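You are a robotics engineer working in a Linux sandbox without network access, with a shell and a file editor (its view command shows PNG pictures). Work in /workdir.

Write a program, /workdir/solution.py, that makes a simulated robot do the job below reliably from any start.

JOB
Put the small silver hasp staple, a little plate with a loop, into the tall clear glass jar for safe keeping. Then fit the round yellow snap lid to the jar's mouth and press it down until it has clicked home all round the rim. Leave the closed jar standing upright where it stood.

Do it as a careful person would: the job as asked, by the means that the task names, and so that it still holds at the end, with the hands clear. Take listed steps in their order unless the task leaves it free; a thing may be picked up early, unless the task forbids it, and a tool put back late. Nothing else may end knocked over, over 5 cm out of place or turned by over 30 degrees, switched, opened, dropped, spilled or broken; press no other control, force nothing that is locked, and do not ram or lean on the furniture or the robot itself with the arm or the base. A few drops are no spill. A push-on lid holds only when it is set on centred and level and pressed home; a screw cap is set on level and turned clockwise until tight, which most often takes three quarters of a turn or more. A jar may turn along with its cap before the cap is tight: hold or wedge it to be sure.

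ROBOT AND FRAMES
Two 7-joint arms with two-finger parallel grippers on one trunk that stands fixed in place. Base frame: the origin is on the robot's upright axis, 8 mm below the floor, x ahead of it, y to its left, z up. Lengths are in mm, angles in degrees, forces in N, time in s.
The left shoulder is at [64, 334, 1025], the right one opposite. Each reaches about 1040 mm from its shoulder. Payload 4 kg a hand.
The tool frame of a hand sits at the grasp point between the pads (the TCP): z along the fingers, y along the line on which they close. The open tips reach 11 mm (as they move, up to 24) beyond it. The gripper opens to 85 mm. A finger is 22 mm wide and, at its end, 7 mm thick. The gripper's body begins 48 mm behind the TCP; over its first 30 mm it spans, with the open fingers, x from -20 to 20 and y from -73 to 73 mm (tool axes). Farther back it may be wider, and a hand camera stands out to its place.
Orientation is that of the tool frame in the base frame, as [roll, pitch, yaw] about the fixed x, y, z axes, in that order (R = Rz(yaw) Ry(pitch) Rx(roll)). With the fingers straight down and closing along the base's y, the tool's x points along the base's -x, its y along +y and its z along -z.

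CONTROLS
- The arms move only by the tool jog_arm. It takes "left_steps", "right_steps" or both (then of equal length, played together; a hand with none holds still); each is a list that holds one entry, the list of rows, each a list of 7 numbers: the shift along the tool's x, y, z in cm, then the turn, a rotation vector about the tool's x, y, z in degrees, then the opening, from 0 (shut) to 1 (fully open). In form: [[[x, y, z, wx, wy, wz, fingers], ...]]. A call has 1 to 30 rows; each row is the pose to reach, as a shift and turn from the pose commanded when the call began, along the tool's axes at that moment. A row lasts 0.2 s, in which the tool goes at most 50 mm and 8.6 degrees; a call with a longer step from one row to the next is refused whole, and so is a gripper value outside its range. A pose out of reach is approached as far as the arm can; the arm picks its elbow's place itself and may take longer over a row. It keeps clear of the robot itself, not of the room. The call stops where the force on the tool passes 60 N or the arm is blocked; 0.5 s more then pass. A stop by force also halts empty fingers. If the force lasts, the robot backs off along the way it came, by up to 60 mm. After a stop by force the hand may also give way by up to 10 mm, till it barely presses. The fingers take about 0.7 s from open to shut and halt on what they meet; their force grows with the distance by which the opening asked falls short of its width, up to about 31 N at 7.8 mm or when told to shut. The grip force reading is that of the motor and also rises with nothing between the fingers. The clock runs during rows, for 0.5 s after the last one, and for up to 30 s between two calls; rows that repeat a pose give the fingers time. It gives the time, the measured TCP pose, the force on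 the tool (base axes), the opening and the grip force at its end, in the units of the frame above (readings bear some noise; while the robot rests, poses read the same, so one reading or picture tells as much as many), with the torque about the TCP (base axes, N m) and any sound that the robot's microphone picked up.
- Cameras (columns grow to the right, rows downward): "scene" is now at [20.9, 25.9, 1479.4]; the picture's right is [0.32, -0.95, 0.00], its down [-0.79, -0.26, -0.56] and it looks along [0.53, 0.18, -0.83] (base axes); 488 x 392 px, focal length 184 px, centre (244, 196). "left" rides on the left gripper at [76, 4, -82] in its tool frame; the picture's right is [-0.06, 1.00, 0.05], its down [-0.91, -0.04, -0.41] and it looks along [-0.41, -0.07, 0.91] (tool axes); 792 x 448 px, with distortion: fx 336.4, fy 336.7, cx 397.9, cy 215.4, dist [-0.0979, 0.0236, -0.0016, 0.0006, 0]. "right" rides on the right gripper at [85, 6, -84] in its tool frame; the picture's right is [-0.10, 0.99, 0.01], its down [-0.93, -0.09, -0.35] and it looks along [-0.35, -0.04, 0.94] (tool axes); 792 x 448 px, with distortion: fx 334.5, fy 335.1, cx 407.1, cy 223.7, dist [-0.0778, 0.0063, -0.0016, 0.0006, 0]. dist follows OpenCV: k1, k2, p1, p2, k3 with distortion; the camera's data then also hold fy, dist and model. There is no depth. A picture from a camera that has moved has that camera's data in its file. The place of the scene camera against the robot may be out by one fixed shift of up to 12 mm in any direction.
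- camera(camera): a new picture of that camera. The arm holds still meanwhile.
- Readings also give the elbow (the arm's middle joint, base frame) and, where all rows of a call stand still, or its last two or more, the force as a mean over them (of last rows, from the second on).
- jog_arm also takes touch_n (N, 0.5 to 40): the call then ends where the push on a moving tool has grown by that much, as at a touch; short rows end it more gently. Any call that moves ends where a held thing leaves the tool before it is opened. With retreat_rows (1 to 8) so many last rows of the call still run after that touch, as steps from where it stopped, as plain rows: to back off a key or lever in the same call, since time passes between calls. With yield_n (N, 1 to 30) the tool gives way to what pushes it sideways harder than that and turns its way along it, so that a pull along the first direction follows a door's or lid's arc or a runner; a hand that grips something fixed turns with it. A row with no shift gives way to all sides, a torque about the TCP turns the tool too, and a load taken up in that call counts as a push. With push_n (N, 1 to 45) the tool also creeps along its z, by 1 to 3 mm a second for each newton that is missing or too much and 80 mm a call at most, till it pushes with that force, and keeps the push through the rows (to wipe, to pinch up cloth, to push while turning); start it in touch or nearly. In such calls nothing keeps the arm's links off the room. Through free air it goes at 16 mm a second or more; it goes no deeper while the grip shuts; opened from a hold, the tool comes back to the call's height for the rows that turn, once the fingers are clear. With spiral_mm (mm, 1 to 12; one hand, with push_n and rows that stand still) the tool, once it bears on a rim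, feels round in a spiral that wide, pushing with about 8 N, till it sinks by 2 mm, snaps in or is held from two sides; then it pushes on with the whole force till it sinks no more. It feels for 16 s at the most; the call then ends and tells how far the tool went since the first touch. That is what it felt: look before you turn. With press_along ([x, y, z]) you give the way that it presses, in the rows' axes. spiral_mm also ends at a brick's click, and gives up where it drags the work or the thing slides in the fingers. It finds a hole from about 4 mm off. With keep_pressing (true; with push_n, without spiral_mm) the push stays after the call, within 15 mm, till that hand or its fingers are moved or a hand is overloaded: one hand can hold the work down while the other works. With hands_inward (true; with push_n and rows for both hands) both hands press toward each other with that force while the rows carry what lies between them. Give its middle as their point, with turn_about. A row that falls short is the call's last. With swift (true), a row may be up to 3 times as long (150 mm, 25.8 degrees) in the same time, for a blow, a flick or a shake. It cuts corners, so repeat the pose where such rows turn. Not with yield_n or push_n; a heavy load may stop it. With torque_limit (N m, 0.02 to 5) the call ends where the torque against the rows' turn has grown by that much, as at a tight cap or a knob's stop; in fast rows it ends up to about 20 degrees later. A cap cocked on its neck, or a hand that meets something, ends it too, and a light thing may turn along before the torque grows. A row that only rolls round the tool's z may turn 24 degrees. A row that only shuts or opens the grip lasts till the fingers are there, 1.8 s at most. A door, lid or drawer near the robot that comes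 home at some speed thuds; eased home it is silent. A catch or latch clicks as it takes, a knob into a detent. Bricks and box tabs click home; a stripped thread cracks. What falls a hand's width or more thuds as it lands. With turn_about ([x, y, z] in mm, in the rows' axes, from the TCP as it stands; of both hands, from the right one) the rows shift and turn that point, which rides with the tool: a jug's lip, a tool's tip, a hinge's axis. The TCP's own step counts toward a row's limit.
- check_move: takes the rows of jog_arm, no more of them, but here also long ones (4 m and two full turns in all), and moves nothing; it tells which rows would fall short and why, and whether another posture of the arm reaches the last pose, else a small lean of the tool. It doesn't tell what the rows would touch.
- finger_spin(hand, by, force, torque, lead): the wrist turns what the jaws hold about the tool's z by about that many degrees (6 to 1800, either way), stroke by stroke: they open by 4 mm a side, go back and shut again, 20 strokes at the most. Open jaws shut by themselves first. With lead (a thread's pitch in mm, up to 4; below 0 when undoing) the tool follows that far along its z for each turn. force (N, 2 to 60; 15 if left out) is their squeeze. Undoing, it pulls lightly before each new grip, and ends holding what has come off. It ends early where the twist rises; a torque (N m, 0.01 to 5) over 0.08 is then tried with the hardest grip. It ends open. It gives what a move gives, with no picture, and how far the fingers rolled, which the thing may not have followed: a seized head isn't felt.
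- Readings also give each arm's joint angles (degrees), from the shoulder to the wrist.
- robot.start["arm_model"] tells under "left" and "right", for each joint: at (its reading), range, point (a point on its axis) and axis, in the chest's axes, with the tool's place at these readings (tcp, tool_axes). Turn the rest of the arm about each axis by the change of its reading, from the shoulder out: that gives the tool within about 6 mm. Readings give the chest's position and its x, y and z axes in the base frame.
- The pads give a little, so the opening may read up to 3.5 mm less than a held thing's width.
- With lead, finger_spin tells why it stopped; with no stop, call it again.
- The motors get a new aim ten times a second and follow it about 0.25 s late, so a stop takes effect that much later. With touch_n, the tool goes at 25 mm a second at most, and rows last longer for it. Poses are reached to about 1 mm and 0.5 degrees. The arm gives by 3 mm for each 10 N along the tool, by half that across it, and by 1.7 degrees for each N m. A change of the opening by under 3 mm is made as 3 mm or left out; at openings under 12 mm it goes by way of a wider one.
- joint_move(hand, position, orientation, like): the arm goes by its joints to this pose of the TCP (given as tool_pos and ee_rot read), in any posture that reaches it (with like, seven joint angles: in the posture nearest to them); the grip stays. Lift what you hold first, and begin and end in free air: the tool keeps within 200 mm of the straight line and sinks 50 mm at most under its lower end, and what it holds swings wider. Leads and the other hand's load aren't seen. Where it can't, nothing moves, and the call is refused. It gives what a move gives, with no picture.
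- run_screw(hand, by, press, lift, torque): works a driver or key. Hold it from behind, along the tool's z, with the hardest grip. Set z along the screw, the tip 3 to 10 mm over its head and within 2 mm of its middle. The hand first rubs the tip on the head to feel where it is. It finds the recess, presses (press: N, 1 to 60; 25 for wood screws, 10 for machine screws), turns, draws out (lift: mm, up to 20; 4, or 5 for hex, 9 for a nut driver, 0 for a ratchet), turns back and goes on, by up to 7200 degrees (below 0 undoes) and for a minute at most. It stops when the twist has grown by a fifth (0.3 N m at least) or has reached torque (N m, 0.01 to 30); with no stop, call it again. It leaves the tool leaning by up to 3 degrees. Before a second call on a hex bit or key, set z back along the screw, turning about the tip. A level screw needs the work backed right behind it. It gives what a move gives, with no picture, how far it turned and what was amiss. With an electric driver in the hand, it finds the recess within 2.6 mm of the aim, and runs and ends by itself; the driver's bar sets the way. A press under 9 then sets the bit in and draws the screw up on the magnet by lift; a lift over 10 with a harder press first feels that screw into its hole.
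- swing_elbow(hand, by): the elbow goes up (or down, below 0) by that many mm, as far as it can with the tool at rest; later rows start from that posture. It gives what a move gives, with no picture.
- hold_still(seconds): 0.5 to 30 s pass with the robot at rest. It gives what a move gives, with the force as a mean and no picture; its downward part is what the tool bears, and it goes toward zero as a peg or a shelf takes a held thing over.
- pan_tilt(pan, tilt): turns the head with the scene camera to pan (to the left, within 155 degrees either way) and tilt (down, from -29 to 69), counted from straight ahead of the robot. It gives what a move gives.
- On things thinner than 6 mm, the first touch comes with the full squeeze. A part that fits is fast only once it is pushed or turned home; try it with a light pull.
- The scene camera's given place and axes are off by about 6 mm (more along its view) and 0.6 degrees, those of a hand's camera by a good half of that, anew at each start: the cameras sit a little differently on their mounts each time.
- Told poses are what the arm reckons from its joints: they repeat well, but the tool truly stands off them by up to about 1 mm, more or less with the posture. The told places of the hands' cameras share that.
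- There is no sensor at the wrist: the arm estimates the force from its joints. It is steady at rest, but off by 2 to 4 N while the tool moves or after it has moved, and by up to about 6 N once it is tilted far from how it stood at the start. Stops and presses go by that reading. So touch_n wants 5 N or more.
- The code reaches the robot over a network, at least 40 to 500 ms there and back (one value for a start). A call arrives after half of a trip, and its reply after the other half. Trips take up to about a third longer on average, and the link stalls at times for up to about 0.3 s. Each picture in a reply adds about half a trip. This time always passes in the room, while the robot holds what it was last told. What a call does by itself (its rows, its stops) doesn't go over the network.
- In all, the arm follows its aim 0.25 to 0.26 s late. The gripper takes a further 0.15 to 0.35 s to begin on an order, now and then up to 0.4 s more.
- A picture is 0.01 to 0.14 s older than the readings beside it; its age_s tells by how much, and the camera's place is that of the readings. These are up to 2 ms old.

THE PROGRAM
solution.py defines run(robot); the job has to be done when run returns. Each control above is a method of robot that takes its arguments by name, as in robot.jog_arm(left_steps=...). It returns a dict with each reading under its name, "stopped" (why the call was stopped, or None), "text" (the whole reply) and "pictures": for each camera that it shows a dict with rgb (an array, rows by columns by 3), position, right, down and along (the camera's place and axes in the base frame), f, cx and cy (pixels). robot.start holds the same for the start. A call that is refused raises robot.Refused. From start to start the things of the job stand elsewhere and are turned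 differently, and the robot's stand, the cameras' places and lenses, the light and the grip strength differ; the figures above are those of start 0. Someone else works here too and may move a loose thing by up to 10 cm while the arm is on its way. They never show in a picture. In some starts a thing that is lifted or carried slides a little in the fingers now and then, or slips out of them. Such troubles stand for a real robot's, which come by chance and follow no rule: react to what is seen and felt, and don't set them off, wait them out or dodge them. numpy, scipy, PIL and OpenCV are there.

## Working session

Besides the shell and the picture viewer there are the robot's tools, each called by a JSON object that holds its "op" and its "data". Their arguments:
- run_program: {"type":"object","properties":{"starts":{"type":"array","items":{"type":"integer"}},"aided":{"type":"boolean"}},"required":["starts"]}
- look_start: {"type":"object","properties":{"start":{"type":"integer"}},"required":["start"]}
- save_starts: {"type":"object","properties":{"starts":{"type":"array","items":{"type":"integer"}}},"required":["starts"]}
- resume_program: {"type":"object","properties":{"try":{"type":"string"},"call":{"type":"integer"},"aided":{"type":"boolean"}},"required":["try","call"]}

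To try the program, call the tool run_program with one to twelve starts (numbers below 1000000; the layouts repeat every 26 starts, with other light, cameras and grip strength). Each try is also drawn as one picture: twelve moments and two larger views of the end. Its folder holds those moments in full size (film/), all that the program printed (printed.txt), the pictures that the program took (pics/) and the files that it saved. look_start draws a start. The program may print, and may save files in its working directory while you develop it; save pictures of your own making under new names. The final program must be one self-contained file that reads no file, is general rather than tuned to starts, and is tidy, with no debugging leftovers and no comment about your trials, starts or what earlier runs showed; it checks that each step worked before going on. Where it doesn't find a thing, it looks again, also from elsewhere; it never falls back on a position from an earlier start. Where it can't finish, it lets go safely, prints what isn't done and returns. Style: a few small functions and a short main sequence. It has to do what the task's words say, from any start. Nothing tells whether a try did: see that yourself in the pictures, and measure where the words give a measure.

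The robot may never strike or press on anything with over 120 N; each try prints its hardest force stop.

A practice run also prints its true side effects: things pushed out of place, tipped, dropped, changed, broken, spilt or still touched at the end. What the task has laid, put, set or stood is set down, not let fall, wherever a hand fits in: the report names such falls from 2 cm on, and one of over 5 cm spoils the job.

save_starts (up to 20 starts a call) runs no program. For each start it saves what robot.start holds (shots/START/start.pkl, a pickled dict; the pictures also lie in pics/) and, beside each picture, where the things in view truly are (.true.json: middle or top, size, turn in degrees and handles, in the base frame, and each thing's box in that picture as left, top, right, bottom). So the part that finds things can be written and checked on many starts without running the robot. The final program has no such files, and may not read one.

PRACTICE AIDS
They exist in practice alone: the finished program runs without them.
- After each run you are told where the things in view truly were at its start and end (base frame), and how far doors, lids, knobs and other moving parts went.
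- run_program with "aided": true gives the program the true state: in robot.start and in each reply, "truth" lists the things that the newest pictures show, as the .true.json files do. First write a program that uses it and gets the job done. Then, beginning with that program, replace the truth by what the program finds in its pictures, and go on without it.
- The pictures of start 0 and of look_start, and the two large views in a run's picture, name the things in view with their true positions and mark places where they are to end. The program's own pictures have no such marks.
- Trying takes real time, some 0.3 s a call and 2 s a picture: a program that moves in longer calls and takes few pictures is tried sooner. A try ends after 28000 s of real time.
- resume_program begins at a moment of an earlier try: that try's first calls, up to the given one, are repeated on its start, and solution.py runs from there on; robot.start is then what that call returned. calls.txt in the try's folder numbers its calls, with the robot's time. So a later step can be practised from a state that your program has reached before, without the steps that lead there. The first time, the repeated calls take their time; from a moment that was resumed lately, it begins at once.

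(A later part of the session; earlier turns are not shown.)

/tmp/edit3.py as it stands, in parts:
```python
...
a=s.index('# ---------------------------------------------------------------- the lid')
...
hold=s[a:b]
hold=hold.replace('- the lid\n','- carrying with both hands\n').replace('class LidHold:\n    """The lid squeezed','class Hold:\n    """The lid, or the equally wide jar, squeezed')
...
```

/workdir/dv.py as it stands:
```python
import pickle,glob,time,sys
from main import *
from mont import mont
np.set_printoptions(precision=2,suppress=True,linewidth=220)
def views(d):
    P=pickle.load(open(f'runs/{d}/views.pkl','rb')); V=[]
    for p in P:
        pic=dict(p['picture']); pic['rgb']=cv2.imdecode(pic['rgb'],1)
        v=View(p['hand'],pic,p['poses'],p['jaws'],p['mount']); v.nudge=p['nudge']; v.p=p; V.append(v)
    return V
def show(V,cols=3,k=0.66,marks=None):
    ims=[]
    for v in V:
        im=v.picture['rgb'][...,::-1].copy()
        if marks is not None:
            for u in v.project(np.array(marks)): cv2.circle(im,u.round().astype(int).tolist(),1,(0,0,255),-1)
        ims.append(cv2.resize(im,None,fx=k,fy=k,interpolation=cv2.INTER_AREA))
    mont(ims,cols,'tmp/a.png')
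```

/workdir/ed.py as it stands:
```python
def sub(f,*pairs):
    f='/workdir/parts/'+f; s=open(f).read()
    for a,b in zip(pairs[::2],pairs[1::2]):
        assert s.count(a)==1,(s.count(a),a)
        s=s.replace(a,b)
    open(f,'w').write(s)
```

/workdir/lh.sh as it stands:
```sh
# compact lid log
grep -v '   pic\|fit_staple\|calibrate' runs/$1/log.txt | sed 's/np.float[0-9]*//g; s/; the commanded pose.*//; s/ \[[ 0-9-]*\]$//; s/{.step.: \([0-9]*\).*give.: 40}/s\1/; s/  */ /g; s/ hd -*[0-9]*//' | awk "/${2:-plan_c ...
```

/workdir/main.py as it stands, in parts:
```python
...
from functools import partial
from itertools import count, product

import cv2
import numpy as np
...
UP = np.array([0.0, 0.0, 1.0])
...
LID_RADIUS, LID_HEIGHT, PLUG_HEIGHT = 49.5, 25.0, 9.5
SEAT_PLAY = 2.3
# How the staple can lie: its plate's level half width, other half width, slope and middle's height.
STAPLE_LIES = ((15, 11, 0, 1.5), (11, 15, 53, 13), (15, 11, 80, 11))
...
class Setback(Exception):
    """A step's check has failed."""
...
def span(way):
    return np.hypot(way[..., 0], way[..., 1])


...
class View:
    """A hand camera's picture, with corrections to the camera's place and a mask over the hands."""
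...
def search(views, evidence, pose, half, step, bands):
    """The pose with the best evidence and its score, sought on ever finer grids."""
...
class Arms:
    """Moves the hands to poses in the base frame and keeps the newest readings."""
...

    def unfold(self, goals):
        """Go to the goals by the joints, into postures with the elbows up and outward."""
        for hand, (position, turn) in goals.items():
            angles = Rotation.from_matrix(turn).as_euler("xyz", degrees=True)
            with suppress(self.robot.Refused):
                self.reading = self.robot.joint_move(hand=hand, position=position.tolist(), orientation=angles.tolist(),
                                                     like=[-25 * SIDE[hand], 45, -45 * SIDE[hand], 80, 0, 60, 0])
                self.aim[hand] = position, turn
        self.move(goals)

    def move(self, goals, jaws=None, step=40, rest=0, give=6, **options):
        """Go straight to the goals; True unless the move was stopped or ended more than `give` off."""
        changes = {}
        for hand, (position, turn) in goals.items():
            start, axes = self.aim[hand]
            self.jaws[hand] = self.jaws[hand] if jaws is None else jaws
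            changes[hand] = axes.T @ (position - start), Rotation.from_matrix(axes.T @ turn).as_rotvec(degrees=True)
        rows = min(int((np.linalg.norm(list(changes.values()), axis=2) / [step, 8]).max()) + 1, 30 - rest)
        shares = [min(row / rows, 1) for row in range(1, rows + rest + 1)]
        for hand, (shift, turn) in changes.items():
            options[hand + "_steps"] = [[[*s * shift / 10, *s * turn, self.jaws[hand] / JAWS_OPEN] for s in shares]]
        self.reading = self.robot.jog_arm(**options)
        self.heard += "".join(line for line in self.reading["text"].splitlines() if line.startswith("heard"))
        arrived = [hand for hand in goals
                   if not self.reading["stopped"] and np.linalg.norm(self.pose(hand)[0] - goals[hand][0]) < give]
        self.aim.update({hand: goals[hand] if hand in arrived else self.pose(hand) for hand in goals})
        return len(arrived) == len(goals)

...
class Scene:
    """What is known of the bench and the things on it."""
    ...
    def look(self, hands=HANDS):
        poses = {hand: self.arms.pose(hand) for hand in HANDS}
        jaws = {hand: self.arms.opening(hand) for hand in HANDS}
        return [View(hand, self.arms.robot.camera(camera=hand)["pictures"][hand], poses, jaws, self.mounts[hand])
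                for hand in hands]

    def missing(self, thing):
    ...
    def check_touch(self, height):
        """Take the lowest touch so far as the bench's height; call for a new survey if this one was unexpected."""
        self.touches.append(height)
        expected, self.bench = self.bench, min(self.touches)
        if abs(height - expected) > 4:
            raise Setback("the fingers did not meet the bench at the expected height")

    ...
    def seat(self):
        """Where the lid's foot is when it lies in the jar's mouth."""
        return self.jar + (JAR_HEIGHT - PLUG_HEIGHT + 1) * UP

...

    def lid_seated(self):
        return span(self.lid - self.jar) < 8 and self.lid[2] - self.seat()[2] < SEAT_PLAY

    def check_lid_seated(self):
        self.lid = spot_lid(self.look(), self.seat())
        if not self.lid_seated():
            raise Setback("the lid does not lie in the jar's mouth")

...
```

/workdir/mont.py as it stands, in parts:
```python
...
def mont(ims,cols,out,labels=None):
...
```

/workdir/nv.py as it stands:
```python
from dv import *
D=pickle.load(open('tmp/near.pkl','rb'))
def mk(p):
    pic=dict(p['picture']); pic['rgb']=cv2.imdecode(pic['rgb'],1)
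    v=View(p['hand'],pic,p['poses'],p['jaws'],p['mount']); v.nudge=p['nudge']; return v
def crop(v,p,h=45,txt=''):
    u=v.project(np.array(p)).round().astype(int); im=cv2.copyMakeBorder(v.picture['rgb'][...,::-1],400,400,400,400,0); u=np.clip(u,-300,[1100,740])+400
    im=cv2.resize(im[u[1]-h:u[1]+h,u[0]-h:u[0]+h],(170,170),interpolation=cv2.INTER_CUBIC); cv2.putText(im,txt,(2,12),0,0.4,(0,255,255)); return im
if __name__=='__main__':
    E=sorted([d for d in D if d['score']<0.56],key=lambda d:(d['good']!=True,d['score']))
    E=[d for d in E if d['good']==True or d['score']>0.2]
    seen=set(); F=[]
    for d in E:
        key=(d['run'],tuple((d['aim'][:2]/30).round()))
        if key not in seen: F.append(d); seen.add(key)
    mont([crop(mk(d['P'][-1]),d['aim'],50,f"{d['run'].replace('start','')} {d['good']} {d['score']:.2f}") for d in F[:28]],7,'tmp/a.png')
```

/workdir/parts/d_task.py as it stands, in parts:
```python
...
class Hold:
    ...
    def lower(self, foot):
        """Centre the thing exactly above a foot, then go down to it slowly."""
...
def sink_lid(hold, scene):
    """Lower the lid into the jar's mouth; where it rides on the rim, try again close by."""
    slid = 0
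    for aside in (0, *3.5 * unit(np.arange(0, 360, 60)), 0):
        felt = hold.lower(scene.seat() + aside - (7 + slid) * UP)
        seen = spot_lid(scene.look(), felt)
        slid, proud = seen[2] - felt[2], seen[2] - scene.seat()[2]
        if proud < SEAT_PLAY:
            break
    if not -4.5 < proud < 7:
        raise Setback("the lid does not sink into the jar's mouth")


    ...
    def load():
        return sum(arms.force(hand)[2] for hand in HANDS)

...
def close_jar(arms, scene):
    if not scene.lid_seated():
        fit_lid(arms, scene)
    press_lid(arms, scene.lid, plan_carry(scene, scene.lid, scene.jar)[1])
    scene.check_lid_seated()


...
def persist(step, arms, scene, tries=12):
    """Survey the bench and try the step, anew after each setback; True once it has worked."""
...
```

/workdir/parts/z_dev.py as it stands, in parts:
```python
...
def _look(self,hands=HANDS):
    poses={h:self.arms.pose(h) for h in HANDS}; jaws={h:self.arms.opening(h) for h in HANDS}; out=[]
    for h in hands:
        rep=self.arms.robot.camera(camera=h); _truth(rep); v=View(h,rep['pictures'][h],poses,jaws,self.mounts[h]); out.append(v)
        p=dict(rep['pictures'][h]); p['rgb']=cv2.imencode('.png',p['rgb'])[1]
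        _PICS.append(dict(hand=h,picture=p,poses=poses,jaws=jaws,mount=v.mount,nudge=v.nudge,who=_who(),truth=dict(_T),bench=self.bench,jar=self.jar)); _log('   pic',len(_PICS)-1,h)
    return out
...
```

{"op": "run_program", "data": {"starts": [336,337,52000,52001,52002,52003,52004,52005,52006,52007,52008,52009]}}

```text
start 336: the program ran to its end; ended at 311 s after 111 calls; force stops 0; side effects: none; picture: runs/063_start336/film.png
truly, at the start (base frame, mm): hasp staple middle [642.0, 42.0, 792.0], turned -89.0 degrees; glass storage jar middle [779.0, 12.0, 863.0], turned -10.0 degrees; lid middle [696.0, -196.0, 794.0], turned -63.0 degrees
truly, at the end (base frame, mm): hasp staple middle [792.0, 7.0, 797.0], turned -113.0 degrees; glass storage jar middle [779.0, 12.0, 863.0], turned -10.0 degrees; steel backing bar middle [861.0, 567.0, 795.0], turned -86.0 degrees; sheet offcut middle [944.0, -577.0, 786.0], turned -94.0 degrees; black hinge middle [932.0, -631.0, 790.0], turned -111.0 degrees; hinge leaf middle [959.0, -590.0, 785.0], turned to 0.0 degrees (shut 0.0, open -180.0); black hinge middle [942.0, -628.0, 788.0], turned -2.0 degrees; hinge leaf middle [962.0, -612.0, 796.0], turned to 0.0 degrees (shut 0.0, open -180.0); black hinge middle [961.0, -591.0, 782.0], turned -126.0 degrees; hinge leaf middle [939.0, -650.0, 795.0], turned to -0.0 degrees (shut 0.0, open -180.0); black hinge middle [941.0, -650.0, 797.0], turned -126.0 degrees; black hinge middle [963.0, -614.0, 794.0], turned -136.0 degrees; black hinge middle [964.0, -621.0, 787.0], turned -129.0 degrees; hinge leaf middle [964.0, -641.0, 791.0], turned to 0.0 degrees (shut 0.0, open -180.0); black hinge middle [964.0, -642.0, 788.0], turned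 -144.0 degrees; hinge leaf middle [979.0, -625.0, 790.0], turned to -44.4 degrees (shut 0.0, open -180.0)
truly, parts that move: hinge leaf turns from 0 (shut) to -180 (open) degrees: 0 at the start, 0 to 0 on the way, 0 at the end; hinge leaf turns from 0 (shut) to -180 (open) degrees: 0 at the start, 0 to 0 on the way, 0 at the end; hinge leaf turns from 0 (shut) to -180 (open) degrees: -14.2 at the start, -14.2 to -14.2 on the way, -14.2 at the end; hinge leaf turns from 0 (shut) to -180 (open) degrees: -86.7 at the start, -86.7 to -86.7 on the way, -86.7 at the end; hinge leaf turns from 0 (shut) to -180 (open) degrees: 0 at the start, 0 to 0 on the way, 0 at the end; hinge leaf turns from 0 (shut) to -180 (open) degrees: -58.8 at the start, -58.8 to -58.8 on the way, -58.8 at the end; hinge leaf turns from 0 (shut) to -180 (open) degrees: -58.8 at the start, -58.8 to 0 on the way, 0 at the end; hinge leaf turns from 0 (shut) to -180 (open) degrees: 0 at the start, 0 to 0 on the way, 0 at the end
stow_staple: the staple is not seen where it was sought
Done: the staple is in the jar and the lid has snapped home.

start 337: the program ran to its end; ended at 331 s after 109 calls; force stops 0; side effects: none; picture: runs/063_start337/film.png
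truly, at the start (base frame, mm): hasp staple middle [784.0, -13.0, 792.0], turned -166.0 degrees; glass storage jar middle [688.0, -102.0, 863.0], turned 80.0 degrees
truly, at the end (base frame, mm): hasp staple middle [694.0, -106.0, 797.0], turned -124.0 degrees; glass storage jar middle [687.0, -102.0, 863.0], turned 80.0 degrees; steel backing bar middle [895.0, 479.0, 794.0], turned -96.0 degrees; small tin middle [714.0, 713.0, 811.0], turned -96.0 degrees; lid middle [687.0, -102.0, 949.0], turned -68.0 degrees; sheet offcut middle [794.0, -664.0, 787.0], turned -104.0 degrees; spare bolt guide middle [936.0, -554.0, 786.0], turned -21.0 degrees; front bolt guide middle [959.0, -588.0, 830.0], slid to 41.4 (shut 29.0, open 85.0); rivet snap middle [892.0, -651.0, 796.0], turned 143.0 degrees; rivet middle [960.0, -440.0, 784.0], turned -91.0 degrees; spare bolt guide middle [964.0, -512.0, 787.0], turned 0.0 degrees; spare bolt guide middle [984.0, -577.0, 819.0], turned -18.0 degrees; sliding bolt middle [988.0, -634.0, 835.0], turned 163.0 degrees; ball-pein hammer middle [926.0, -487.0, 794.0], turned 33.0 degrees; sliding bolt middle [999.0, -625.0, 813.0], turned 92.0 degrees; rivet middle [1005.0, -478.0, 784.0], turned 51.0 degrees
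truly, parts that move: hinge leaf turns from 0 (shut) to -180 (open) degrees: 0 at the start, 0 to 0 on the way, 0 at the end; hinge leaf turns from 0 (shut) to -180 (open) degrees: 0 at the start, 0 to 0 on the way, 0 at the end; front bolt guide slides from 29 (shut) to 85 (open) mm: 41.4 at the start, 29 to 41.4 on the way, 41.4 at the end; hinge leaf turns from 0 (shut) to -180 (open) degrees: -86.6 at the start, -86.6 to -86.6 on the way, -86.6 at the end; hinge leaf turns from 0 (shut) to -180 (open) degrees: 0 at the start, 0 to 0 on the way, 0 at the end; left drawer slides from 0 (shut) to 330 (open) mm: 0 at the start, 0 to 0 on the way, 0 at the end; hinge leaf turns from 0 (shut) to -180 (open) degrees: 0 at the start, 0 to 0 on the way, 0 at the end; hinge leaf turns from 0 (shut) to -180 (open) degrees: -19.1 at the start, -19.1 to -19.1 on the way, -19.1 at the end
Done: the staple is in the jar and the lid has snapped home.

start 52000: the program ran to its end; ended at 212 s after 87 calls; force stops 0; side effects: none; picture: runs/063_start52000/film.png
truly, at the start (base frame, mm): hasp staple middle [734.0, 145.0, 798.0], turned 78.0 degrees; glass storage jar middle [607.0, 160.0, 870.0], turned 164.0 degrees
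truly, at the end (base frame, mm): hasp staple middle [607.0, 160.0, 803.0], turned 73.0 degrees; glass storage jar middle [607.0, 159.0, 870.0], turned 164.0 degrees; steel backing bar middle [789.0, 583.0, 801.0], turned -83.0 degrees; lid middle [607.0, 159.0, 955.0], turned -82.0 degrees; black hinge middle [909.0, -571.0, 791.0], turned -140.0 degrees; sheet offcut middle [937.0, -554.0, 793.0], turned -91.0 degrees; punched disc middle [823.0, 232.0, 788.0], turned -46.0 degrees; hinge leaf middle [952.0, -566.0, 791.0], turned to 0.0 degrees (shut 0.0, open -180.0); small tin middle [562.0, 773.0, 818.0], turned -83.0 degrees; hinge leaf middle [957.0, -588.0, 803.0], turned to 0.0 degrees (shut 0.0, open -180.0); black hinge middle [955.0, -567.0, 789.0], turned -123.0 degrees; black hinge middle [958.0, -590.0, 801.0], turned -132.0 degrees; hinge leaf middle [961.0, -617.0, 798.0], turned to 0.0 degrees (shut 0.0, open -180.0); hinge leaf middle [974.0, -600.0, 797.0], turned to -45.2 degrees (shut 0.0, open -180.0); black hinge middle [974.0, -599.0, 789.0], turned -149.0 degrees; short door panel middle [1053.0, 629.0, 901.0], turned -79.0 degrees
truly, parts that move: hinge leaf turns from 0 (shut) to -180 (open) degrees: 0 at the start, 0 to 0 on the way, 0 at the end; hinge leaf turns from 0 (shut) to -180 (open) degrees: 0 at the start, 0 to 0 on the way, 0 at the end; hinge leaf turns from 0 (shut) to -180 (open) degrees: -14.5 at the start, -14.5 to -14.5 on the way, -14.5 at the end; hinge leaf turns from 0 (shut) to -180 (open) degrees: -86.8 at the start, -86.8 to -86.8 on the way, -86.8 at the end; hinge leaf turns from 0 (shut) to -180 (open) degrees: 0 at the start, 0 to 0 on the way, 0 at the end; left drawer slides from 0 (shut) to 330 (open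) mm: 0 at the start, 0 to 0 on the way, 0 at the end; hinge leaf turns from 0 (shut) to -180 (open) degrees: -19.9 at the start, -19.9 to -19.9 on the way, -19.9 at the end; hinge leaf turns from 0 (shut) to -180 (open) degrees: 0 at the start, 0 to 0 on the way, 0 at the end
Done: the staple is in the jar and the lid has snapped home.

start 52001: the program ran to its end; ended at 420 s after 145 calls; force stops 0; side effects: none; picture: runs/063_start52001/film.png
truly, at the start (base frame, mm): glass storage jar middle [737.0, -33.0, 856.0], turned -55.0 degrees
truly, at the end (base frame, mm): hasp staple middle [748.0, -40.0, 790.0], turned 61.0 degrees; glass storage jar middle [737.0, -33.0, 856.0], turned -55.0 degrees; small tin middle [778.0, 687.0, 804.0], turned -96.0 degrees; steel backing bar middle [957.0, 452.0, 788.0], turned -96.0 degrees; sheet offcut middle [849.0, -690.0, 780.0], turned -104.0 degrees; lid middle [737.0, -33.0, 942.0], turned -98.0 degrees; spare bolt guide middle [992.0, -582.0, 779.0], turned -21.0 degrees
truly, parts that move: hinge leaf turns from 0 (shut) to -180 (open) degrees: 0 at the start, 0 to 0 on the way, 0 at the end; hinge leaf turns from 0 (shut) to -180 (open) degrees: -86.8 at the start, -86.8 to -86.8 on the way, -86.8 at the end; hinge leaf turns from 0 (shut) to -180 (open) degrees: 0 at the start, 0 to 0 on the way, 0 at the end; hinge leaf turns from 0 (shut) to -180 (open) degrees: -17 at the start, -17 to -17 on the way, -17 at the end
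stow_staple: the staple has slipped from the fingers
stow_staple: the staple has slipped from the fingers
Done: the staple is in the jar and the lid has snapped home.

start 52002: the program ran to its end; ended at 255 s after 91 calls; force stops 0; side effects: none; picture: runs/063_start52002/film.png
truly, at the start (base frame, mm): hasp staple middle [720.0, 370.0, 791.0], turned -52.0 degrees; glass storage jar middle [796.0, 110.0, 863.0], turned -179.0 degrees
truly, at the end (base frame, mm): hasp staple middle [810.0, 104.0, 796.0], turned -107.0 degrees; glass storage jar middle [796.0, 109.0, 863.0], turned -178.0 degrees; steel backing bar middle [828.0, 618.0, 795.0], turned -84.0 degrees; hinge leaf middle [921.0, -553.0, 788.0], turned to 0.0 degrees (shut 0.0, open -180.0); black hinge middle [924.0, -553.0, 786.0], turned -105.0 degrees; black hinge middle [936.0, -537.0, 784.0], turned -140.0 degrees; hinge leaf middle [938.0, -539.0, 782.0], turned to 0.0 degrees (shut 0.0, open -180.0); lid middle [796.0, 109.0, 948.0], turned -92.0 degrees; hinge leaf middle [949.0, -551.0, 787.0], turned to -18.1 degrees (shut 0.0, open -180.0); black hinge middle [950.0, -552.0, 782.0], turned -142.0 degrees; sheet offcut middle [965.0, -521.0, 786.0], turned -92.0 degrees; black hinge middle [955.0, -575.0, 790.0], turned -109.0 degrees; hinge leaf middle [958.0, -575.0, 788.0], turned to 0.0 degrees (shut 0.0, open -180.0); black hinge middle [965.0, -572.0, 788.0], turned 1.0 degrees; hinge leaf middle [965.0, -569.0, 786.0], turned to 0.0 degrees (shut 0.0, open -180.0); black hinge middle [951.0, -599.0, 784.0], turned -13.0 degrees
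truly, parts that move: hinge leaf turns from 0 (shut) to -180 (open) degrees: 0 at the start, 0 to 0 on the way, 0 at the end; hinge leaf turns from 0 (shut) to -180 (open) degrees: 0 at the start, 0 to 0 on the way, 0 at the end; hinge leaf turns from 0 (shut) to -180 (open) degrees: -58.8 at the start, -58.8 to -58.8 on the way, -58.8 at the end; hinge leaf turns from 0 (shut) to -180 (open) degrees: -14.1 at the start, -14.1 to -14.1 on the way, -14.1 at the end; hinge leaf turns from 0 (shut) to -180 (open) degrees: -86.8 at the start, -86.8 to -86.8 on the way, -86.8 at the end; hinge leaf turns from 0 (shut) to -180 (open) degrees: 0 at the start, 0 to 0 on the way, 0 at the end; hinge leaf turns from 0 (shut) to -180 (open) degrees: 0 at the start, 0 to 0 on the way, 0 at the end; hinge leaf turns from 0 (shut) to -180 (open) degrees: 0 at the start, 0 to 0 on the way, 0 at the end
Done: the staple is in the jar and the lid has snapped home.

start 52003: the program ran to its end; ended at 244 s after 88 calls; force stops 0; side effects: none; picture: runs/063_start52003/film.png
truly, at the start (base frame, mm): hasp staple middle [848.0, 78.0, 798.0], turned -124.0 degrees; glass storage jar middle [704.0, -85.0, 869.0], turned 176.0 degrees
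truly, at the end (base frame, mm): hasp staple middle [715.0, -91.0, 803.0], turned -124.0 degrees; glass storage jar middle [704.0, -85.0, 869.0], turned 175.0 degrees; small tin middle [755.0, 649.0, 817.0], turned -97.0 degrees; steel backing bar middle [931.0, 412.0, 800.0], turned -97.0 degrees; lid middle [704.0, -85.0, 955.0], turned -96.0 degrees; sheet offcut middle [808.0, -729.0, 793.0], turned -105.0 degrees; spare bolt guide middle [951.0, -622.0, 792.0], turned -22.0 degrees; spare bolt guide middle [981.0, -581.0, 793.0], turned -2.0 degrees; front bolt guide middle [974.0, -656.0, 836.0], slid to 41.4 (shut 29.0, open 85.0); rivet snap middle [906.0, -719.0, 802.0], turned 142.0 degrees; front bolt guide middle [976.0, -666.0, 820.0], slid to 29.0 (shut 29.0, open 85.0); ball-pein hammer middle [943.0, -555.0, 800.0], turned 32.0 degrees; spare bolt guide middle [999.0, -646.0, 825.0], turned -19.0 degrees
truly, parts that move: kitchen scale tare button slides from 0 (shut) to 2 (open) mm: -0 at the start, -0 to -0 on the way, -0 at the end; front bolt guide slides from 29 (shut) to 85 (open) mm: 41.4 at the start, 29 to 41.4 on the way, 29 at the end; hinge leaf turns from 0 (shut) to -180 (open) degrees: 0 at the start, 0 to 0 on the way, 0 at the end; hinge leaf turns from 0 (shut) to -180 (open) degrees: -87.1 at the start, -87.1 to -87.1 on the way, -87.1 at the end; hinge leaf turns from 0 (shut) to -180 (open) degrees: 0 at the start, 0 to 0 on the way, 0 at the end; hinge leaf turns from 0 (shut) to -180 (open) degrees: -19.1 at the start, -19.1 to -19.1 on the way, -19.1 at the end
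Done: the staple is in the jar and the lid has snapped home.

start 52004: the program ran to its end; ended at 333 s after 116 calls; force stops 0; side effects: none; picture: runs/063_start52004/film.png
truly, at the start (base frame, mm): hasp staple middle [673.0, 41.0, 788.0], turned 179.0 degrees; glass storage jar middle [744.0, -39.0, 860.0], turned 0.0 degrees; lid middle [658.0, -272.0, 790.0], turned -97.0 degrees
truly, at the end (base frame, mm): hasp staple middle [738.0, -36.0, 793.0], turned -121.0 degrees; glass storage jar middle [743.0, -39.0, 860.0], turned 0.0 degrees; small tin middle [730.0, 666.0, 808.0], turned -97.0 degrees; steel backing bar middle [906.0, 428.0, 791.0], turned -97.0 degrees; rivet middle [954.0, -493.0, 780.0], turned -91.0 degrees; spare bolt guide middle [927.0, -606.0, 782.0], turned -22.0 degrees; front bolt guide middle [950.0, -640.0, 826.0], slid to 41.4 (shut 29.0, open 85.0); spare bolt guide middle [956.0, -564.0, 783.0], turned -2.0 degrees; rivet snap middle [881.0, -702.0, 792.0], turned 142.0 degrees; ball-pein hammer middle [918.0, -538.0, 790.0], turned 32.0 degrees; spare bolt guide middle [974.0, -630.0, 815.0], turned -19.0 degrees; lid middle [743.0, -39.0, 945.0], turned -98.0 degrees; rivet middle [998.0, -532.0, 780.0], turned 51.0 degrees; sliding bolt middle [978.0, -686.0, 831.0], turned 162.0 degrees; rivet middle [1000.0, -570.0, 780.0], turned -10.0 degrees
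truly, parts that move: front bolt guide slides from 29 (shut) to 85 (open) mm: 41.4 at the start, 41.4 to 41.4 on the way, 41.4 at the end; left drawer slides from 0 (shut) to 330 (open) mm: 0 at the start, 0 to 0 on the way, 0 at the end; hinge leaf turns from 0 (shut) to -180 (open) degrees: 0 at the start, 0 to 0 on the way, 0 at the end; hinge leaf turns from 0 (shut) to -180 (open) degrees: 0 at the start, 0 to 0 on the way, 0 at the end; hinge leaf turns from 0 (shut) to -180 (open) degrees: -87.2 at the start, -87.2 to -87.2 on the way, -87.2 at the end; hinge leaf turns from 0 (shut) to -180 (open) degrees: 0 at the start, 0 to 0 on the way, 0 at the end
stow_staple: the staple has slipped from the fingers
Done: the staple is in the jar and the lid has snapped home.

start 52005: the program ran to its end; ended at 217 s after 89 calls; force stops 0; side effects: none; picture: runs/063_start52005/film.png
truly, at the start (base frame, mm): hasp staple middle [683.0, 384.0, 788.0], turned 149.0 degrees; glass storage jar middle [765.0, 258.0, 859.0], turned -23.0 degrees
truly, at the end (base frame, mm): hasp staple middle [775.0, 258.0, 793.0], turned 84.0 degrees; glass storage jar middle [765.0, 258.0, 859.0], turned -23.0 degrees; lid middle [765.0, 258.0, 944.0], turned -88.0 degrees; old punched disc middle [839.0, 346.0, 777.0], turned -50.0 degrees; old punched disc middle [820.0, 315.0, 777.0], turned -112.0 degrees; punched disc middle [853.0, 347.0, 777.0], turned -50.0 degrees; old punched disc middle [828.0, 307.0, 777.0], turned -82.0 degrees; old punched disc middle [884.0, 376.0, 777.0], turned -49.0 degrees; steel backing bar middle [912.0, 554.0, 791.0], turned -90.0 degrees; punched disc middle [851.0, 310.0, 777.0], turned 170.0 degrees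; old punched disc middle [895.0, 378.0, 777.0], turned -21.0 degrees; old punched disc middle [893.0, 366.0, 777.0], turned -8.0 degrees; old punched disc middle [873.0, 318.0, 777.0], turned -4.0 degrees; old punched disc middle [848.0, 289.0, 777.0], turned -27.0 degrees; punched disc middle [883.0, 325.0, 777.0], turned -52.0 degrees; old punched disc middle [866.0, 278.0, 777.0], turned -24.0 degrees
truly, parts that move: hinge leaf turns from 0 (shut) to -180 (open) degrees: 0 at the start, 0 to 0 on the way, 0 at the end; hinge leaf turns from 0 (shut) to -180 (open) degrees: 0 at the start, 0 to 0 on the way, 0 at the end; hinge leaf turns from 0 (shut) to -180 (open) degrees: -14.5 at the start, -14.5 to -14.5 on the way, -14.5 at the end; hinge leaf turns from 0 (shut) to -180 (open) degrees: -86.8 at the start, -86.8 to -86.8 on the way, -86.8 at the end; hinge leaf turns from 0 (shut) to -180 (open) degrees: 0 at the start, 0 to 0 on the way, 0 at the end; hinge leaf turns from 0 (shut) to -180 (open) degrees: -58.9 at the start, -58.9 to -58.9 on the way, -58.9 at the end; hinge leaf turns from 0 (shut) to -180 (open) degrees: 0 at the start, 0 to 0 on the way, 0 at the end; hinge leaf turns from 0 (shut) to -180 (open) degrees: 0 at the start, 0 to 0 on the way, 0 at the end
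Done: the staple is in the jar and the lid has snapped home.

start 52006: the program ran to its end; ended at 326 s after 111 calls; force stops 0; side effects: none; picture: runs/063_start52006/film.png
truly, at the start (base frame, mm): hasp staple middle [715.0, 16.0, 797.0], turned 72.0 degrees; glass storage jar middle [680.0, 170.0, 868.0], turned 99.0 degrees
truly, at the end (base frame, mm): hasp staple middle [664.0, 177.0, 802.0], turned 76.0 degrees; glass storage jar middle [680.0, 170.0, 868.0], turned 98.0 degrees; lid middle [680.0, 170.0, 953.0], turned -60.0 degrees; old punched disc middle [790.0, 318.0, 787.0], turned -36.0 degrees; steel backing bar middle [843.0, 598.0, 799.0], turned -87.0 degrees; sheet offcut middle [913.0, -547.0, 792.0], turned -95.0 degrees; hinge leaf middle [927.0, -560.0, 790.0], turned to 0.0 degrees (shut 0.0, open -180.0); black hinge middle [929.0, -561.0, 787.0], turned -127.0 degrees; small tin middle [630.0, 802.0, 816.0], turned -87.0 degrees; rivet snap middle [1009.0, -521.0, 801.0], turned 151.0 degrees
truly, parts that move: hinge leaf turns from 0 (shut) to -180 (open) degrees: 0 at the start, 0 to 0 on the way, 0 at the end; hinge leaf turns from 0 (shut) to -180 (open) degrees: 0 at the start, 0 to 0 on the way, 0 at the end; hinge leaf turns from 0 (shut) to -180 (open) degrees: -86.7 at the start, -86.7 to -86.7 on the way, -86.7 at the end; hinge leaf turns from 0 (shut) to -180 (open) degrees: -14.5 at the start, -14.5 to -14.5 on the way, -14.5 at the end; hinge leaf turns from 0 (shut) to -180 (open) degrees: 0 at the start, 0 to 0 on the way, 0 at the end; hinge leaf turns from 0 (shut) to -180 (open) degrees: -58.8 at the start, -58.8 to -58.8 on the way, -58.8 at the end; hinge leaf turns from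 0 (shut) to -180 (open) degrees: 0 at the start, 0 to 0 on the way, 0 at the end; hinge leaf turns from 0 (shut) to -180 (open) degrees: 0 at the start, 0 to 0 on the way, 0 at the end
stow_staple: the staple is not seen where it was sought
Done: the staple is in the jar and the lid has snapped home.

start 52007: the program ran to its end; ended at 388 s after 137 calls; force stops 0; side effects: none; picture: runs/063_start52007/film.png
truly, at the start (base frame, mm): hasp staple middle [813.0, 90.0, 781.0], turned -28.0 degrees; glass storage jar middle [715.0, 57.0, 852.0], turned -66.0 degrees
truly, at the end (base frame, mm): hasp staple middle [688.0, 79.0, 785.0], turned 45.0 degrees; glass storage jar middle [715.0, 56.0, 852.0], turned -66.0 degrees; steel backing bar middle [873.0, 603.0, 783.0], turned -87.0 degrees; hinge leaf middle [909.0, -571.0, 777.0], turned to 0.0 degrees (shut 0.0, open -180.0); black hinge middle [912.0, -571.0, 775.0], turned -108.0 degrees; black hinge middle [926.0, -556.0, 774.0], turned -143.0 degrees; hinge leaf middle [927.0, -557.0, 771.0], turned to 0.0 degrees (shut 0.0, open -180.0); hinge leaf middle [937.0, -570.0, 777.0], turned to -19.7 degrees (shut 0.0, open -180.0); sheet offcut middle [954.0, -540.0, 776.0], turned -94.0 degrees; black hinge middle [938.0, -572.0, 772.0], turned -145.0 degrees; black hinge middle [942.0, -594.0, 780.0], turned -111.0 degrees; hinge leaf middle [945.0, -595.0, 778.0], turned to 0.0 degrees (shut 0.0, open -180.0); black hinge middle [952.0, -592.0, 778.0], turned -2.0 degrees; hinge leaf middle [953.0, -589.0, 776.0], turned to 0.0 degrees (shut 0.0, open -180.0); hinge leaf middle [951.0, -613.0, 786.0], turned to 0.0 degrees (shut 0.0, open -180.0); black hinge middle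 [954.0, -613.0, 788.0], turned -124.0 degrees
truly, parts that move: hinge leaf turns from 0 (shut) to -180 (open) degrees: 0 at the start, 0 to 0 on the way, 0 at the end; hinge leaf turns from 0 (shut) to -180 (open) degrees: 0 at the start, 0 to 0 on the way, 0 at the end; hinge leaf turns from 0 (shut) to -180 (open) degrees: -14.5 at the start, -14.5 to -14.5 on the way, -14.5 at the end; hinge leaf turns from 0 (shut) to -180 (open) degrees: -58.9 at the start, -58.9 to -58.9 on the way, -58.9 at the end; hinge leaf turns from 0 (shut) to -180 (open) degrees: -86.8 at the start, -86.8 to -86.8 on the way, -86.8 at the end; hinge leaf turns from 0 (shut) to -180 (open) degrees: 0 at the start, 0 to 0 on the way, 0 at the end; hinge leaf turns from 0 (shut) to -180 (open) degrees: 0 at the start, 0 to 0 on the way, 0 at the end; hinge leaf turns from 0 (shut) to -180 (open) degrees: 0 at the start, 0 to 0 on the way, 0 at the end
stow_staple: the staple has slipped from the fingers
Done: the staple is in the jar and the lid has snapped home.

start 52008: the program ran to its end; ended at 210 s after 88 calls; force stops 0; side effects: none; picture: runs/063_start52008/film.png
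truly, at the start (base frame, mm): hasp staple middle [661.0, 178.0, 790.0], turned 2.0 degrees; glass storage jar middle [699.0, 2.0, 862.0], turned -57.0 degrees; lid middle [617.0, -139.0, 792.0], turned -67.0 degrees
truly, at the end (base frame, mm): hasp staple middle [706.0, 0.0, 795.0], turned 63.0 degrees; glass storage jar middle [699.0, 2.0, 862.0], turned -57.0 degrees; steel backing bar middle [806.0, 579.0, 793.0], turned -87.0 degrees; sheet offcut middle [868.0, -566.0, 785.0], turned -95.0 degrees; hinge leaf middle [830.0, -639.0, 796.0], turned to 0.0 degrees (shut 0.0, open -180.0); hinge leaf middle [825.0, -633.0, 786.0], turned to 0.0 degrees (shut 0.0, open -180.0); black hinge middle [832.0, -641.0, 793.0], turned -117.0 degrees; black hinge middle [855.0, -620.0, 789.0], turned -112.0 degrees; hinge leaf middle [883.0, -580.0, 783.0], turned to 0.0 degrees (shut 0.0, open -180.0); hinge leaf middle [886.0, -602.0, 795.0], turned to 0.0 degrees (shut 0.0, open -180.0); black hinge middle [887.0, -604.0, 793.0], turned -137.0 degrees; hinge leaf middle [863.0, -639.0, 795.0], turned to 0.0 degrees (shut 0.0, open -180.0); black hinge middle [866.0, -639.0, 797.0], turned -125.0 degrees; hinge leaf middle [864.0, -655.0, 800.0], turned to -38.2 degrees (shut 0.0, open -180.0); black hinge middle [867.0, -658.0, 794.0], turned -42.0 degrees; black hinge middle [849.0, -671.0, 792.0], turned -83.0 degrees
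truly, parts that move: hinge leaf turns from 0 (shut) to -180 (open) degrees: 0 at the start, 0 to 0 on the way, 0 at the end; hinge leaf turns from 0 (shut) to -180 (open) degrees: -86.8 at the start, -86.8 to -86.8 on the way, -86.8 at the end; hinge leaf turns from 0 (shut) to -180 (open) degrees: -13.9 at the start, -13.9 to -13.9 on the way, -13.9 at the end; hinge leaf turns from 0 (shut) to -180 (open) degrees: 0 at the start, 0 to 0 on the way, 0 at the end; hinge leaf turns from 0 (shut) to -180 (open) degrees: 0 at the start, 0 to 0 on the way, 0 at the end; front bolt guide slides from 29 (shut) to 85 (open) mm: 41.4 at the start, 29 to 46.4 on the way, 41.4 at the end; hinge leaf turns from 0 (shut) to -180 (open) degrees: -46 at the start, -46 to -46 on the way, -46 at the end; left drawer slides from 0 (shut) to 330 (open) mm: 0 at the start, 0 to 0 on the way, 0 at the end
Done: the staple is in the jar and the lid has snapped home.

start 52009: the program ran to its end; ended at 315 s after 117 calls; force stops 0; side effects: none; picture: runs/063_start52009/film.png
truly, at the start (base frame, mm): hasp staple middle [747.0, 303.0, 795.0], turned 11.0 degrees; glass storage jar middle [777.0, 157.0, 866.0], turned -143.0 degrees
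truly, at the end (base frame, mm): hasp staple middle [785.0, 154.0, 800.0], turned 76.0 degrees; glass storage jar middle [777.0, 157.0, 866.0], turned -142.0 degrees; steel backing bar middle [866.0, 575.0, 797.0], turned -86.0 degrees; lid middle [777.0, 157.0, 951.0], turned -91.0 degrees; hinge leaf middle [842.0, -641.0, 793.0], turned to 0.0 degrees (shut 0.0, open -180.0); black hinge middle [844.0, -642.0, 790.0], turned -135.0 degrees; black hinge middle [873.0, -615.0, 791.0], turned -147.0 degrees; punched disc middle [845.0, 267.0, 784.0], turned -49.0 degrees; small tin middle [648.0, 774.0, 814.0], turned -86.0 degrees; old punched disc middle [861.0, 254.0, 784.0], turned -24.0 degrees; sheet offcut middle [963.0, -568.0, 789.0], turned -94.0 degrees; black hinge middle [962.0, -619.0, 791.0], turned -1.0 degrees; hinge leaf middle [978.0, -580.0, 787.0], turned to 0.0 degrees (shut 0.0, open -180.0); hinge leaf middle [981.0, -603.0, 799.0], turned to 0.0 degrees (shut 0.0, open -180.0); hinge leaf middle [959.0, -640.0, 799.0], turned to -0.0 degrees (shut 0.0, open -180.0); black hinge middle [962.0, -640.0, 800.0], turned -125.0 degrees
truly, parts that move: hinge leaf turns from 0 (shut) to -180 (open) degrees: 0 at the start, 0 to 0 on the way, 0 at the end; hinge leaf turns from 0 (shut) to -180 (open) degrees: 0 at the start, 0 to 0 on the way, 0 at the end; hinge leaf turns from 0 (shut) to -180 (open) degrees: -14.5 at the start, -14.5 to -14.5 on the way, -14.5 at the end; hinge leaf turns from 0 (shut) to -180 (open) degrees: -86.8 at the start, -86.8 to -86.8 on the way, -86.8 at the end; hinge leaf turns from 0 (shut) to -180 (open) degrees: -58.9 at the start, -58.9 to -58.9 on the way, -58.9 at the end; hinge leaf turns from 0 (shut) to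 -180 (open) degrees: 0 at the start, 0 to 0 on the way, 0 at the end; hinge leaf turns from 0 (shut) to -180 (open) degrees: 0 at the start, 0 to 0 on the way, 0 at the end; hinge leaf turns from 0 (shut) to -180 (open) degrees: 0 at the start, 0 to 0 on the way, 0 at the end
stow_staple: the fingers did not meet the bench at the expected height
Done: the staple is in the jar and the lid has snapped home.
```

```bash
cd /workdir && cat > mg.py <<'E'
import glob,re,sys,numpy as np,collections
M=collections.defaultdict(list)
for f in sorted(sum((glob.glob(f'runs/{p}*/log.txt') for p in sys.argv[1:]),[])):
    s=open(f).read(); n=f.split('start')[1][:-8]; jar=None; lids=[]
    for l in s.splitlines():
        m=re.search(r'search (\w+)_evidence (\S*) \[([^\]]*)\] (\S+)',l)
        if m:
            p=np.array(m[3].split(),float); sc=float(m[4])
            if m[1]=='jar' and m[2].startswith('survey'): jar=p; M['jar'].append((sc,n)); lids=[]
            elif m[1]=='lid' and 'survey' in m[2]:
                lids.append(sc); M['lid bench' if len(lids)==1 else 'lid onjar'].append((sc,n))
            elif m[1]=='lid':
                M['lid '+m[2].split('/')[-1]].append((sc,n))
                if 'seated' in m[2] or 'sink' in m[2]: M['proud '+m[2].split('/')[-1]].append((p[2]-jar[2]-155.5,n)); M['off'].append((np.hypot(*(p-jar)[:2]),n))
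        for k,pat in (('near',r'fit_staple pi\S* Staple\(score=np.float\d+\(([^)]*)'),('injar',r'fit_staple staple_in\S* Staple\(score=np.float\d+\(([^)]*)'),('R',r' R (\S+)'),('squeeze',r'squeeze (\S+)'),('trim',r'trim (\S+)')):
            m=re.search(pat,l)
            if m: M[k+('0' if k=='near' and float(m[1])<0.15 else '')].append((float(m[1]),n))
        m=re.search(r'touch (\S+) bench (\S+)',l)
        if m: M['touch'].append((float(m[1])-float(m[2]),n))
    m=re.search(r"heard: snap.*\n.* F \[\S+ \S+ (\S+)\].*\n.* F \[\S+ \S+ (\S+)\]",s)
    if m: M['snapF'].append((float(m[1])+float(m[2]),n))
for k,v in M.items():
    v.sort(); g=lambda v:' '.join('%.2f(%s)'%x for x in v); print(k,len(v),g(v[:3]),'...',g(v[-3:]))
E
python3 mg.py 059 061 062 063; cat > ends.py <<'E'
import glob,sys,cv2,numpy as np
T=[]
for f in sorted(glob.glob(f'runs/{sys.argv[1]}*/film.png')):
    im=cv2.resize(cv2.imread(f)[618:982,640:],(320,182),interpolation=cv2.INTER_AREA); cv2.putText(im,f.split('start')[1][:-9],(4,176),0,0.5,(255,255,255),2); T.append(im)
while len(T)%4: T.append(T[0]*0)
cv2.imwrite('tmp/a.png',np.vstack([np.hstack(T[i:i+4]) for i in range(0,len(T),4)]))
E
python3 ends.py 063
```

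```text
jar 89 0.56(323) 0.56(323) 0.56(325) ... 0.82(314) 0.82(326) 0.82(326)
lid bench 89 0.49(52006) 0.51(52006) 0.51(52006) ... 0.81(319) 0.81(319) 0.81(52007)
lid onjar 89 0.06(319) 0.07(319) 0.07(319) ... 0.14(325) 0.14(325) 0.14(52006)
injar 54 -0.10(325) -0.09(325) -0.08(325) ... 0.01(52003) 0.01(52001) 0.02(313)
near 45 0.24(313) 0.26(319) 0.28(312) ... 1.03(313) 1.03(52009) 1.04(313)
lid reach_round_lid 54 0.72(52006) 0.72(52006) 0.76(52008) ... 0.86(325) 0.86(325) 0.86(336)
R 260 48.00(315) 48.00(315) 48.00(315) ... 49.10(326) 49.10(326) 49.30(326)
squeeze 260 10.90(323) 10.90(325) 10.90(325) ... 17.60(336) 17.60(336) 17.60(336)
trim 260 -5.00(326) -4.80(326) -4.40(326) ... 2.10(325) 2.20(315) 2.50(337)
lid sink_lid 27 0.55(52008) 0.61(52003) 0.63(52001) ... 0.75(319) 0.75(320) 0.76(324)
proud sink_lid 27 -4.06(326) -2.91(326) -1.75(52000) ... 0.29(52003) 0.29(324) 0.81(312)
off 81 0.00(317) 0.00(52005) 0.15(52002) ... 1.66(316) 1.68(312) 1.90(315)
lid check_lid_seated 54 0.65(52008) 0.68(52003) 0.69(52001) ... 0.81(336) 0.82(325) 0.82(325)
proud check_lid_seated 54 -4.69(326) -3.75(326) -3.75(326) ... 0.94(315) 0.94(52009) 1.25(312)
snapF 27 10.70(321) 12.10(52005) 12.40(314) ... 31.80(317) 32.90(337) 35.60(52004)
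near0 8 0.00(313) 0.00(318) 0.00(325) ... 0.10(313) 0.12(313) 0.15(336)
touch 23 -1.70(52007) -0.30(325) -0.10(52004) ... 2.50(52000) 5.70(52009) 7.10(326)
```

View /workdir/tmp/a.png

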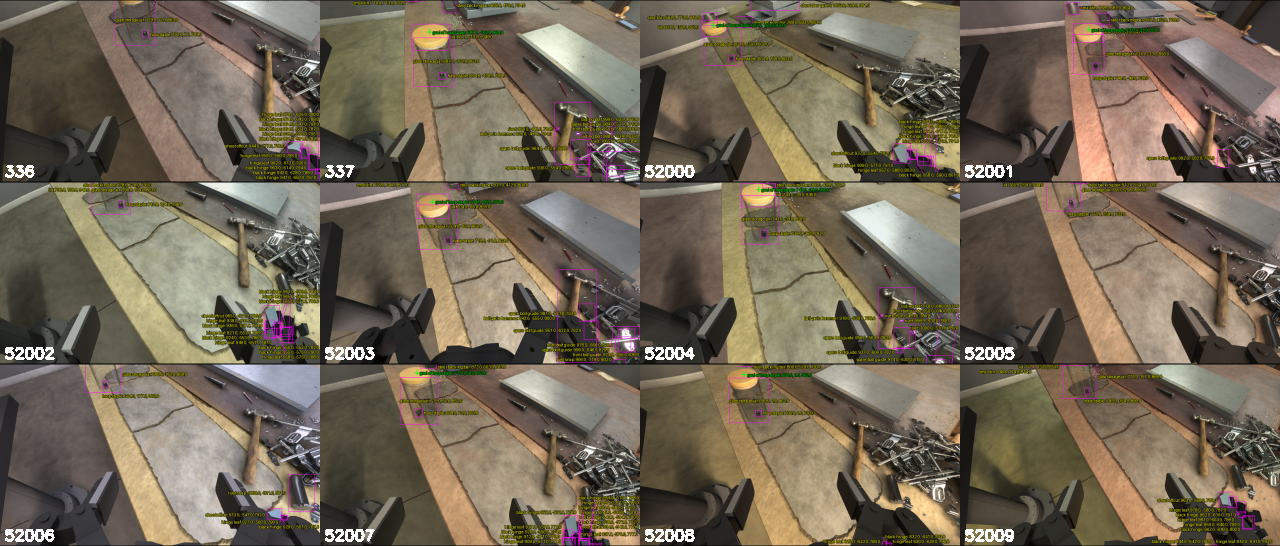

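```bash
cd /workdir && cat > nr.py <<'E'
from nv import *
import glob,re,sys
def looks(pats):
    out=[]
    for f in sorted(sum((glob.glob(f'runs/{p}*/log.txt') for p in pats),[])):
        P=None
        for m in re.finditer(r'pic (\d+) \w+\n   fit_staple pi\S* Staple\(score=np.float\d+\(([^)]*)\), foot=array\(\[([^\]]*)\]',open(f).read()):
            P=P or pickle.load(open(f[:-7]+'views.pkl','rb'))
            out.append((float(m[2]),f.split('start')[1][:-8],P[int(m[1])],np.array(m[3].split(','),float)))
    return sorted(out,key=lambda o:o[0])
if __name__=='__main__':
    L=[o for o in looks(sys.argv[1:]) if o[0]>0.01][:14]
    mont([crop(mk(p),f,50,f'{n} {s:.2f}') for s,n,p,f in L],7,'tmp/a.png')
E
python3 nr.py 059 061 062 063; for r in 061_start326 063_start52000 063_start52003; do sh lh.sh $r 'lower.sink' 8 | grep -B1 -A1 ' s2 ' | sed 's/squeeze.*trim/trim/; s/op [0-9.]*//g'; done
```

```text
310.4 move/lower/sink_lid s5 True  | err [ 4.6 12.1 4.4] F [0.4, 16.8, 4.4]  | err [ 5. -15.8 -5.6] F [0.4, -17.7, -4.1]  felt [745.45 -49.06 948.66] R 48.9 trim -5.0
314.2 move/lower/sink_lid s2 True ['heard: snap'] | err [ 4.9 12.1 11.3] F [-0.8, 15.6, 12.7]  | err [ 5.6 -16. 3.2] F [-0.8, -19.5, 7.3]  felt [745.95 -49.31 934.65] R 49.0 trim -4.4
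 TRUTH glass storage jar [746.0, -50.0, 865.0] 0 -40.0
182.9 move/lower/sink_lid s5 True  | err [ 3.4 10.7 0.9] F [1.7, 12.9, 1.4]  | err [ 4.2 -10.5 -3.4] F [-1.6, -17.9, 0.3]  felt [607.5 159.27 957.56] R 48.7 trim -2.2
186.3 move/lower/sink_lid s2 True ['heard: snap'] | err [3.4 9.2 6.5] F [0.1, 11.1, 10.8]  | err [ 4. -9.7 2.7] F [-4.2, -18.4, 9.2]  felt [607.39 158.94 941.52] R 48.7 trim -2.0
 search lid_evidence match_lid/spot_lid/sink_lid [607.07 158. 940.9 ] 0.68
205.9 move/lower/sink_lid s5 True  | err [ 0.4 7.9 -2.5] F [-4.8, 8.6, -1.7]  | err [ 6. -12.8 0.6] F [6.8, -12.9, 4.5]  felt [704.22 -84.98 959.19] R 48.4 trim 1.6
209.6 move/lower/sink_lid s2 True ['heard: snap'] | err [-0.3 8.7 4.4] F [-9.2, 13.8, 8.2]  | err [ 5.9 -14.2 7.6] F [4.8, -16.0, 12.7]  felt [703.91 -85.51 944.31] R 48.3 trim 1.6
 search lid_evidence match_lid/spot_lid/sink_lid [703.29 -85.2 944.31] 0.61
```

View /workdir/tmp/a.png

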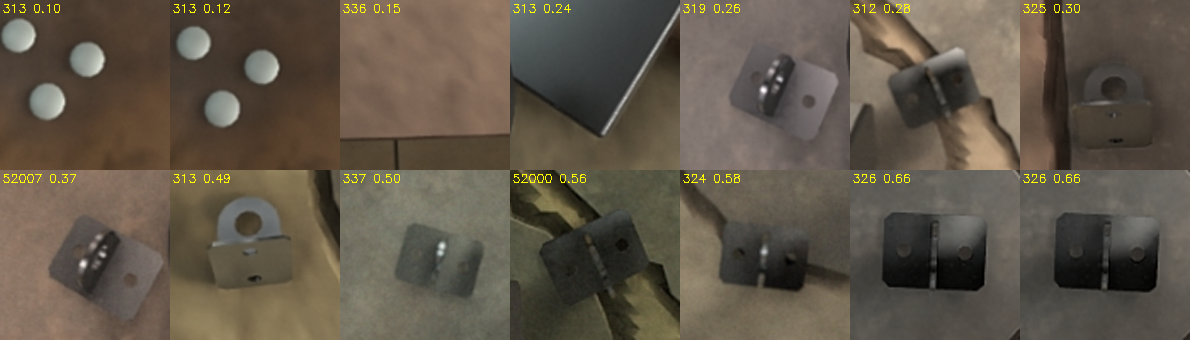

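```bash
cd /workdir && python3 - <<'E'
import glob,re,numpy as np
B=[]
for f in sorted(glob.glob('runs/04[789]*/log.txt')+glob.glob('runs/0[56]*/log.txt')):
    s=open(f).read()
    for m in re.finditer(r"felt \[([^\]]*)\].*\n.*lower/(?:sink|set_lid).*'step': 2.*\n.*\n.*\n   felt \[([^\]]*)\]",s): B.append(float(m[2].split()[2])-float(m[1].split()[2])+22)
print(np.sort(B).round(1))
from ed import sub
sub('a_geometry.py','from itertools import count, product\n','from itertools import count, product\nfrom statistics import median_low\n',
'SEAT_PLAY = 2.3\n','''# How far above its seat the lid may seem when it lies level in the mouth, and before it rides wholly on the rim.
SEAT_PLAY, MOUTH_PLAY = 2.3, 7.0
''')
sub('c_robot.py','''        """Take the lowest touch so far as the bench's height; call for a new survey if this one was unexpected."""''','''        """Take the bench's height from the touches so far; call for a new survey if this one was unexpected."""''',
'min(self.touches)','median_low(self.touches)',
'''    def lid_seated(self):
        return span(self.lid - self.jar) < 8 and self.lid[2] - self.seat()[2] < SEAT_PLAY
''','''    def lid_seated(self, play):
        return span(self.lid - self.jar) < 8 and self.lid[2] - self.seat()[2] < play
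''','''        if not self.lid_seated():''','''        if not self.lid_seated(MOUTH_PLAY):''',
'''        self.reading = self.robot.jog_arm(**options)
        self.heard += "".join(line for line in self.reading["text"].splitlines() if line.startswith("heard"))
''','''        self.reading = self.listen(self.robot.jog_arm(**options))
''','''    def unfold(self, goals):
''','''    def listen(self, reply):
        self.heard += "".join(line for line in reply["text"].splitlines() if line.startswith("heard"))
        return reply

    def picture(self, hand):
        return self.listen(self.robot.camera(camera=hand))["pictures"][hand]

    def unfold(self, goals):
''','''        return [View(hand, self.arms.robot.camera(camera=hand)["pictures"][hand], poses, jaws, self.mounts[hand])
                for hand in hands]
''','''        return [View(hand, self.arms.picture(hand), poses, jaws, self.mounts[hand]) for hand in hands]
''')
sub('d_task.py','''        felt = hold.lower(scene.seat() + aside - (7 + slid) * UP)
        seen = spot_lid(scene.look(), felt)
''','''        goal = scene.seat() + aside - (7 + slid) * UP
        felt = hold.lower(goal)
        if "snap" in hold.arms.heard:
            return
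        seen = spot_lid(scene.look(), felt)
''','''    if not -4.5 < proud < 7:
        raise Setback("the lid does not sink into the jar's mouth")''','''    borne = felt[2] - goal[2] > 3 or proud > -4
    if not borne or proud > MOUTH_PLAY:
        raise Setback("the lid does not come to rest in the jar's mouth")''',
'''    if not scene.lid_seated():
        fit_lid''','''    if not scene.lid_seated(MOUTH_PLAY if "snap" in arms.heard else SEAT_PLAY):
        arms.heard = ""
        fit_lid''')
sub('z_dev.py','rep=self.arms.robot.camera(camera=h);','rep=self.arms.listen(self.arms.robot.camera(camera=h));')
E
cat > e16.py <<'E'
_sp=spot_lid
def spot_lid(views,foot,*a):
    r=_sp(views,foot,*a)
    return r+4.5*UP if r[2]>880 else r
def _run(robot):
    arms = Arms(robot); scene = Scene(arms)
    scene.bench, scene.touches = 781, [781]
    print(persist(close_jar, arms, scene, 3))
E
sh mk.sh parts/z_dev.py e16.py; awk 'length>120' main.py
```

```text
[5.4 5.5 5.6 5.9 5.9 6.  6.  6.  6.1 6.1 6.1 6.1 6.3 6.3 6.3 6.3 6.4 6.4
 6.4 6.4 6.5 6.5 6.5 6.6 6.6 6.8 6.8 6.8 6.9 6.9 6.9 7.  7.  7.1 7.1 7.1
 7.1 7.2 7.2 7.2 7.2 7.3 7.3 7.3 7.8 8. ]
```

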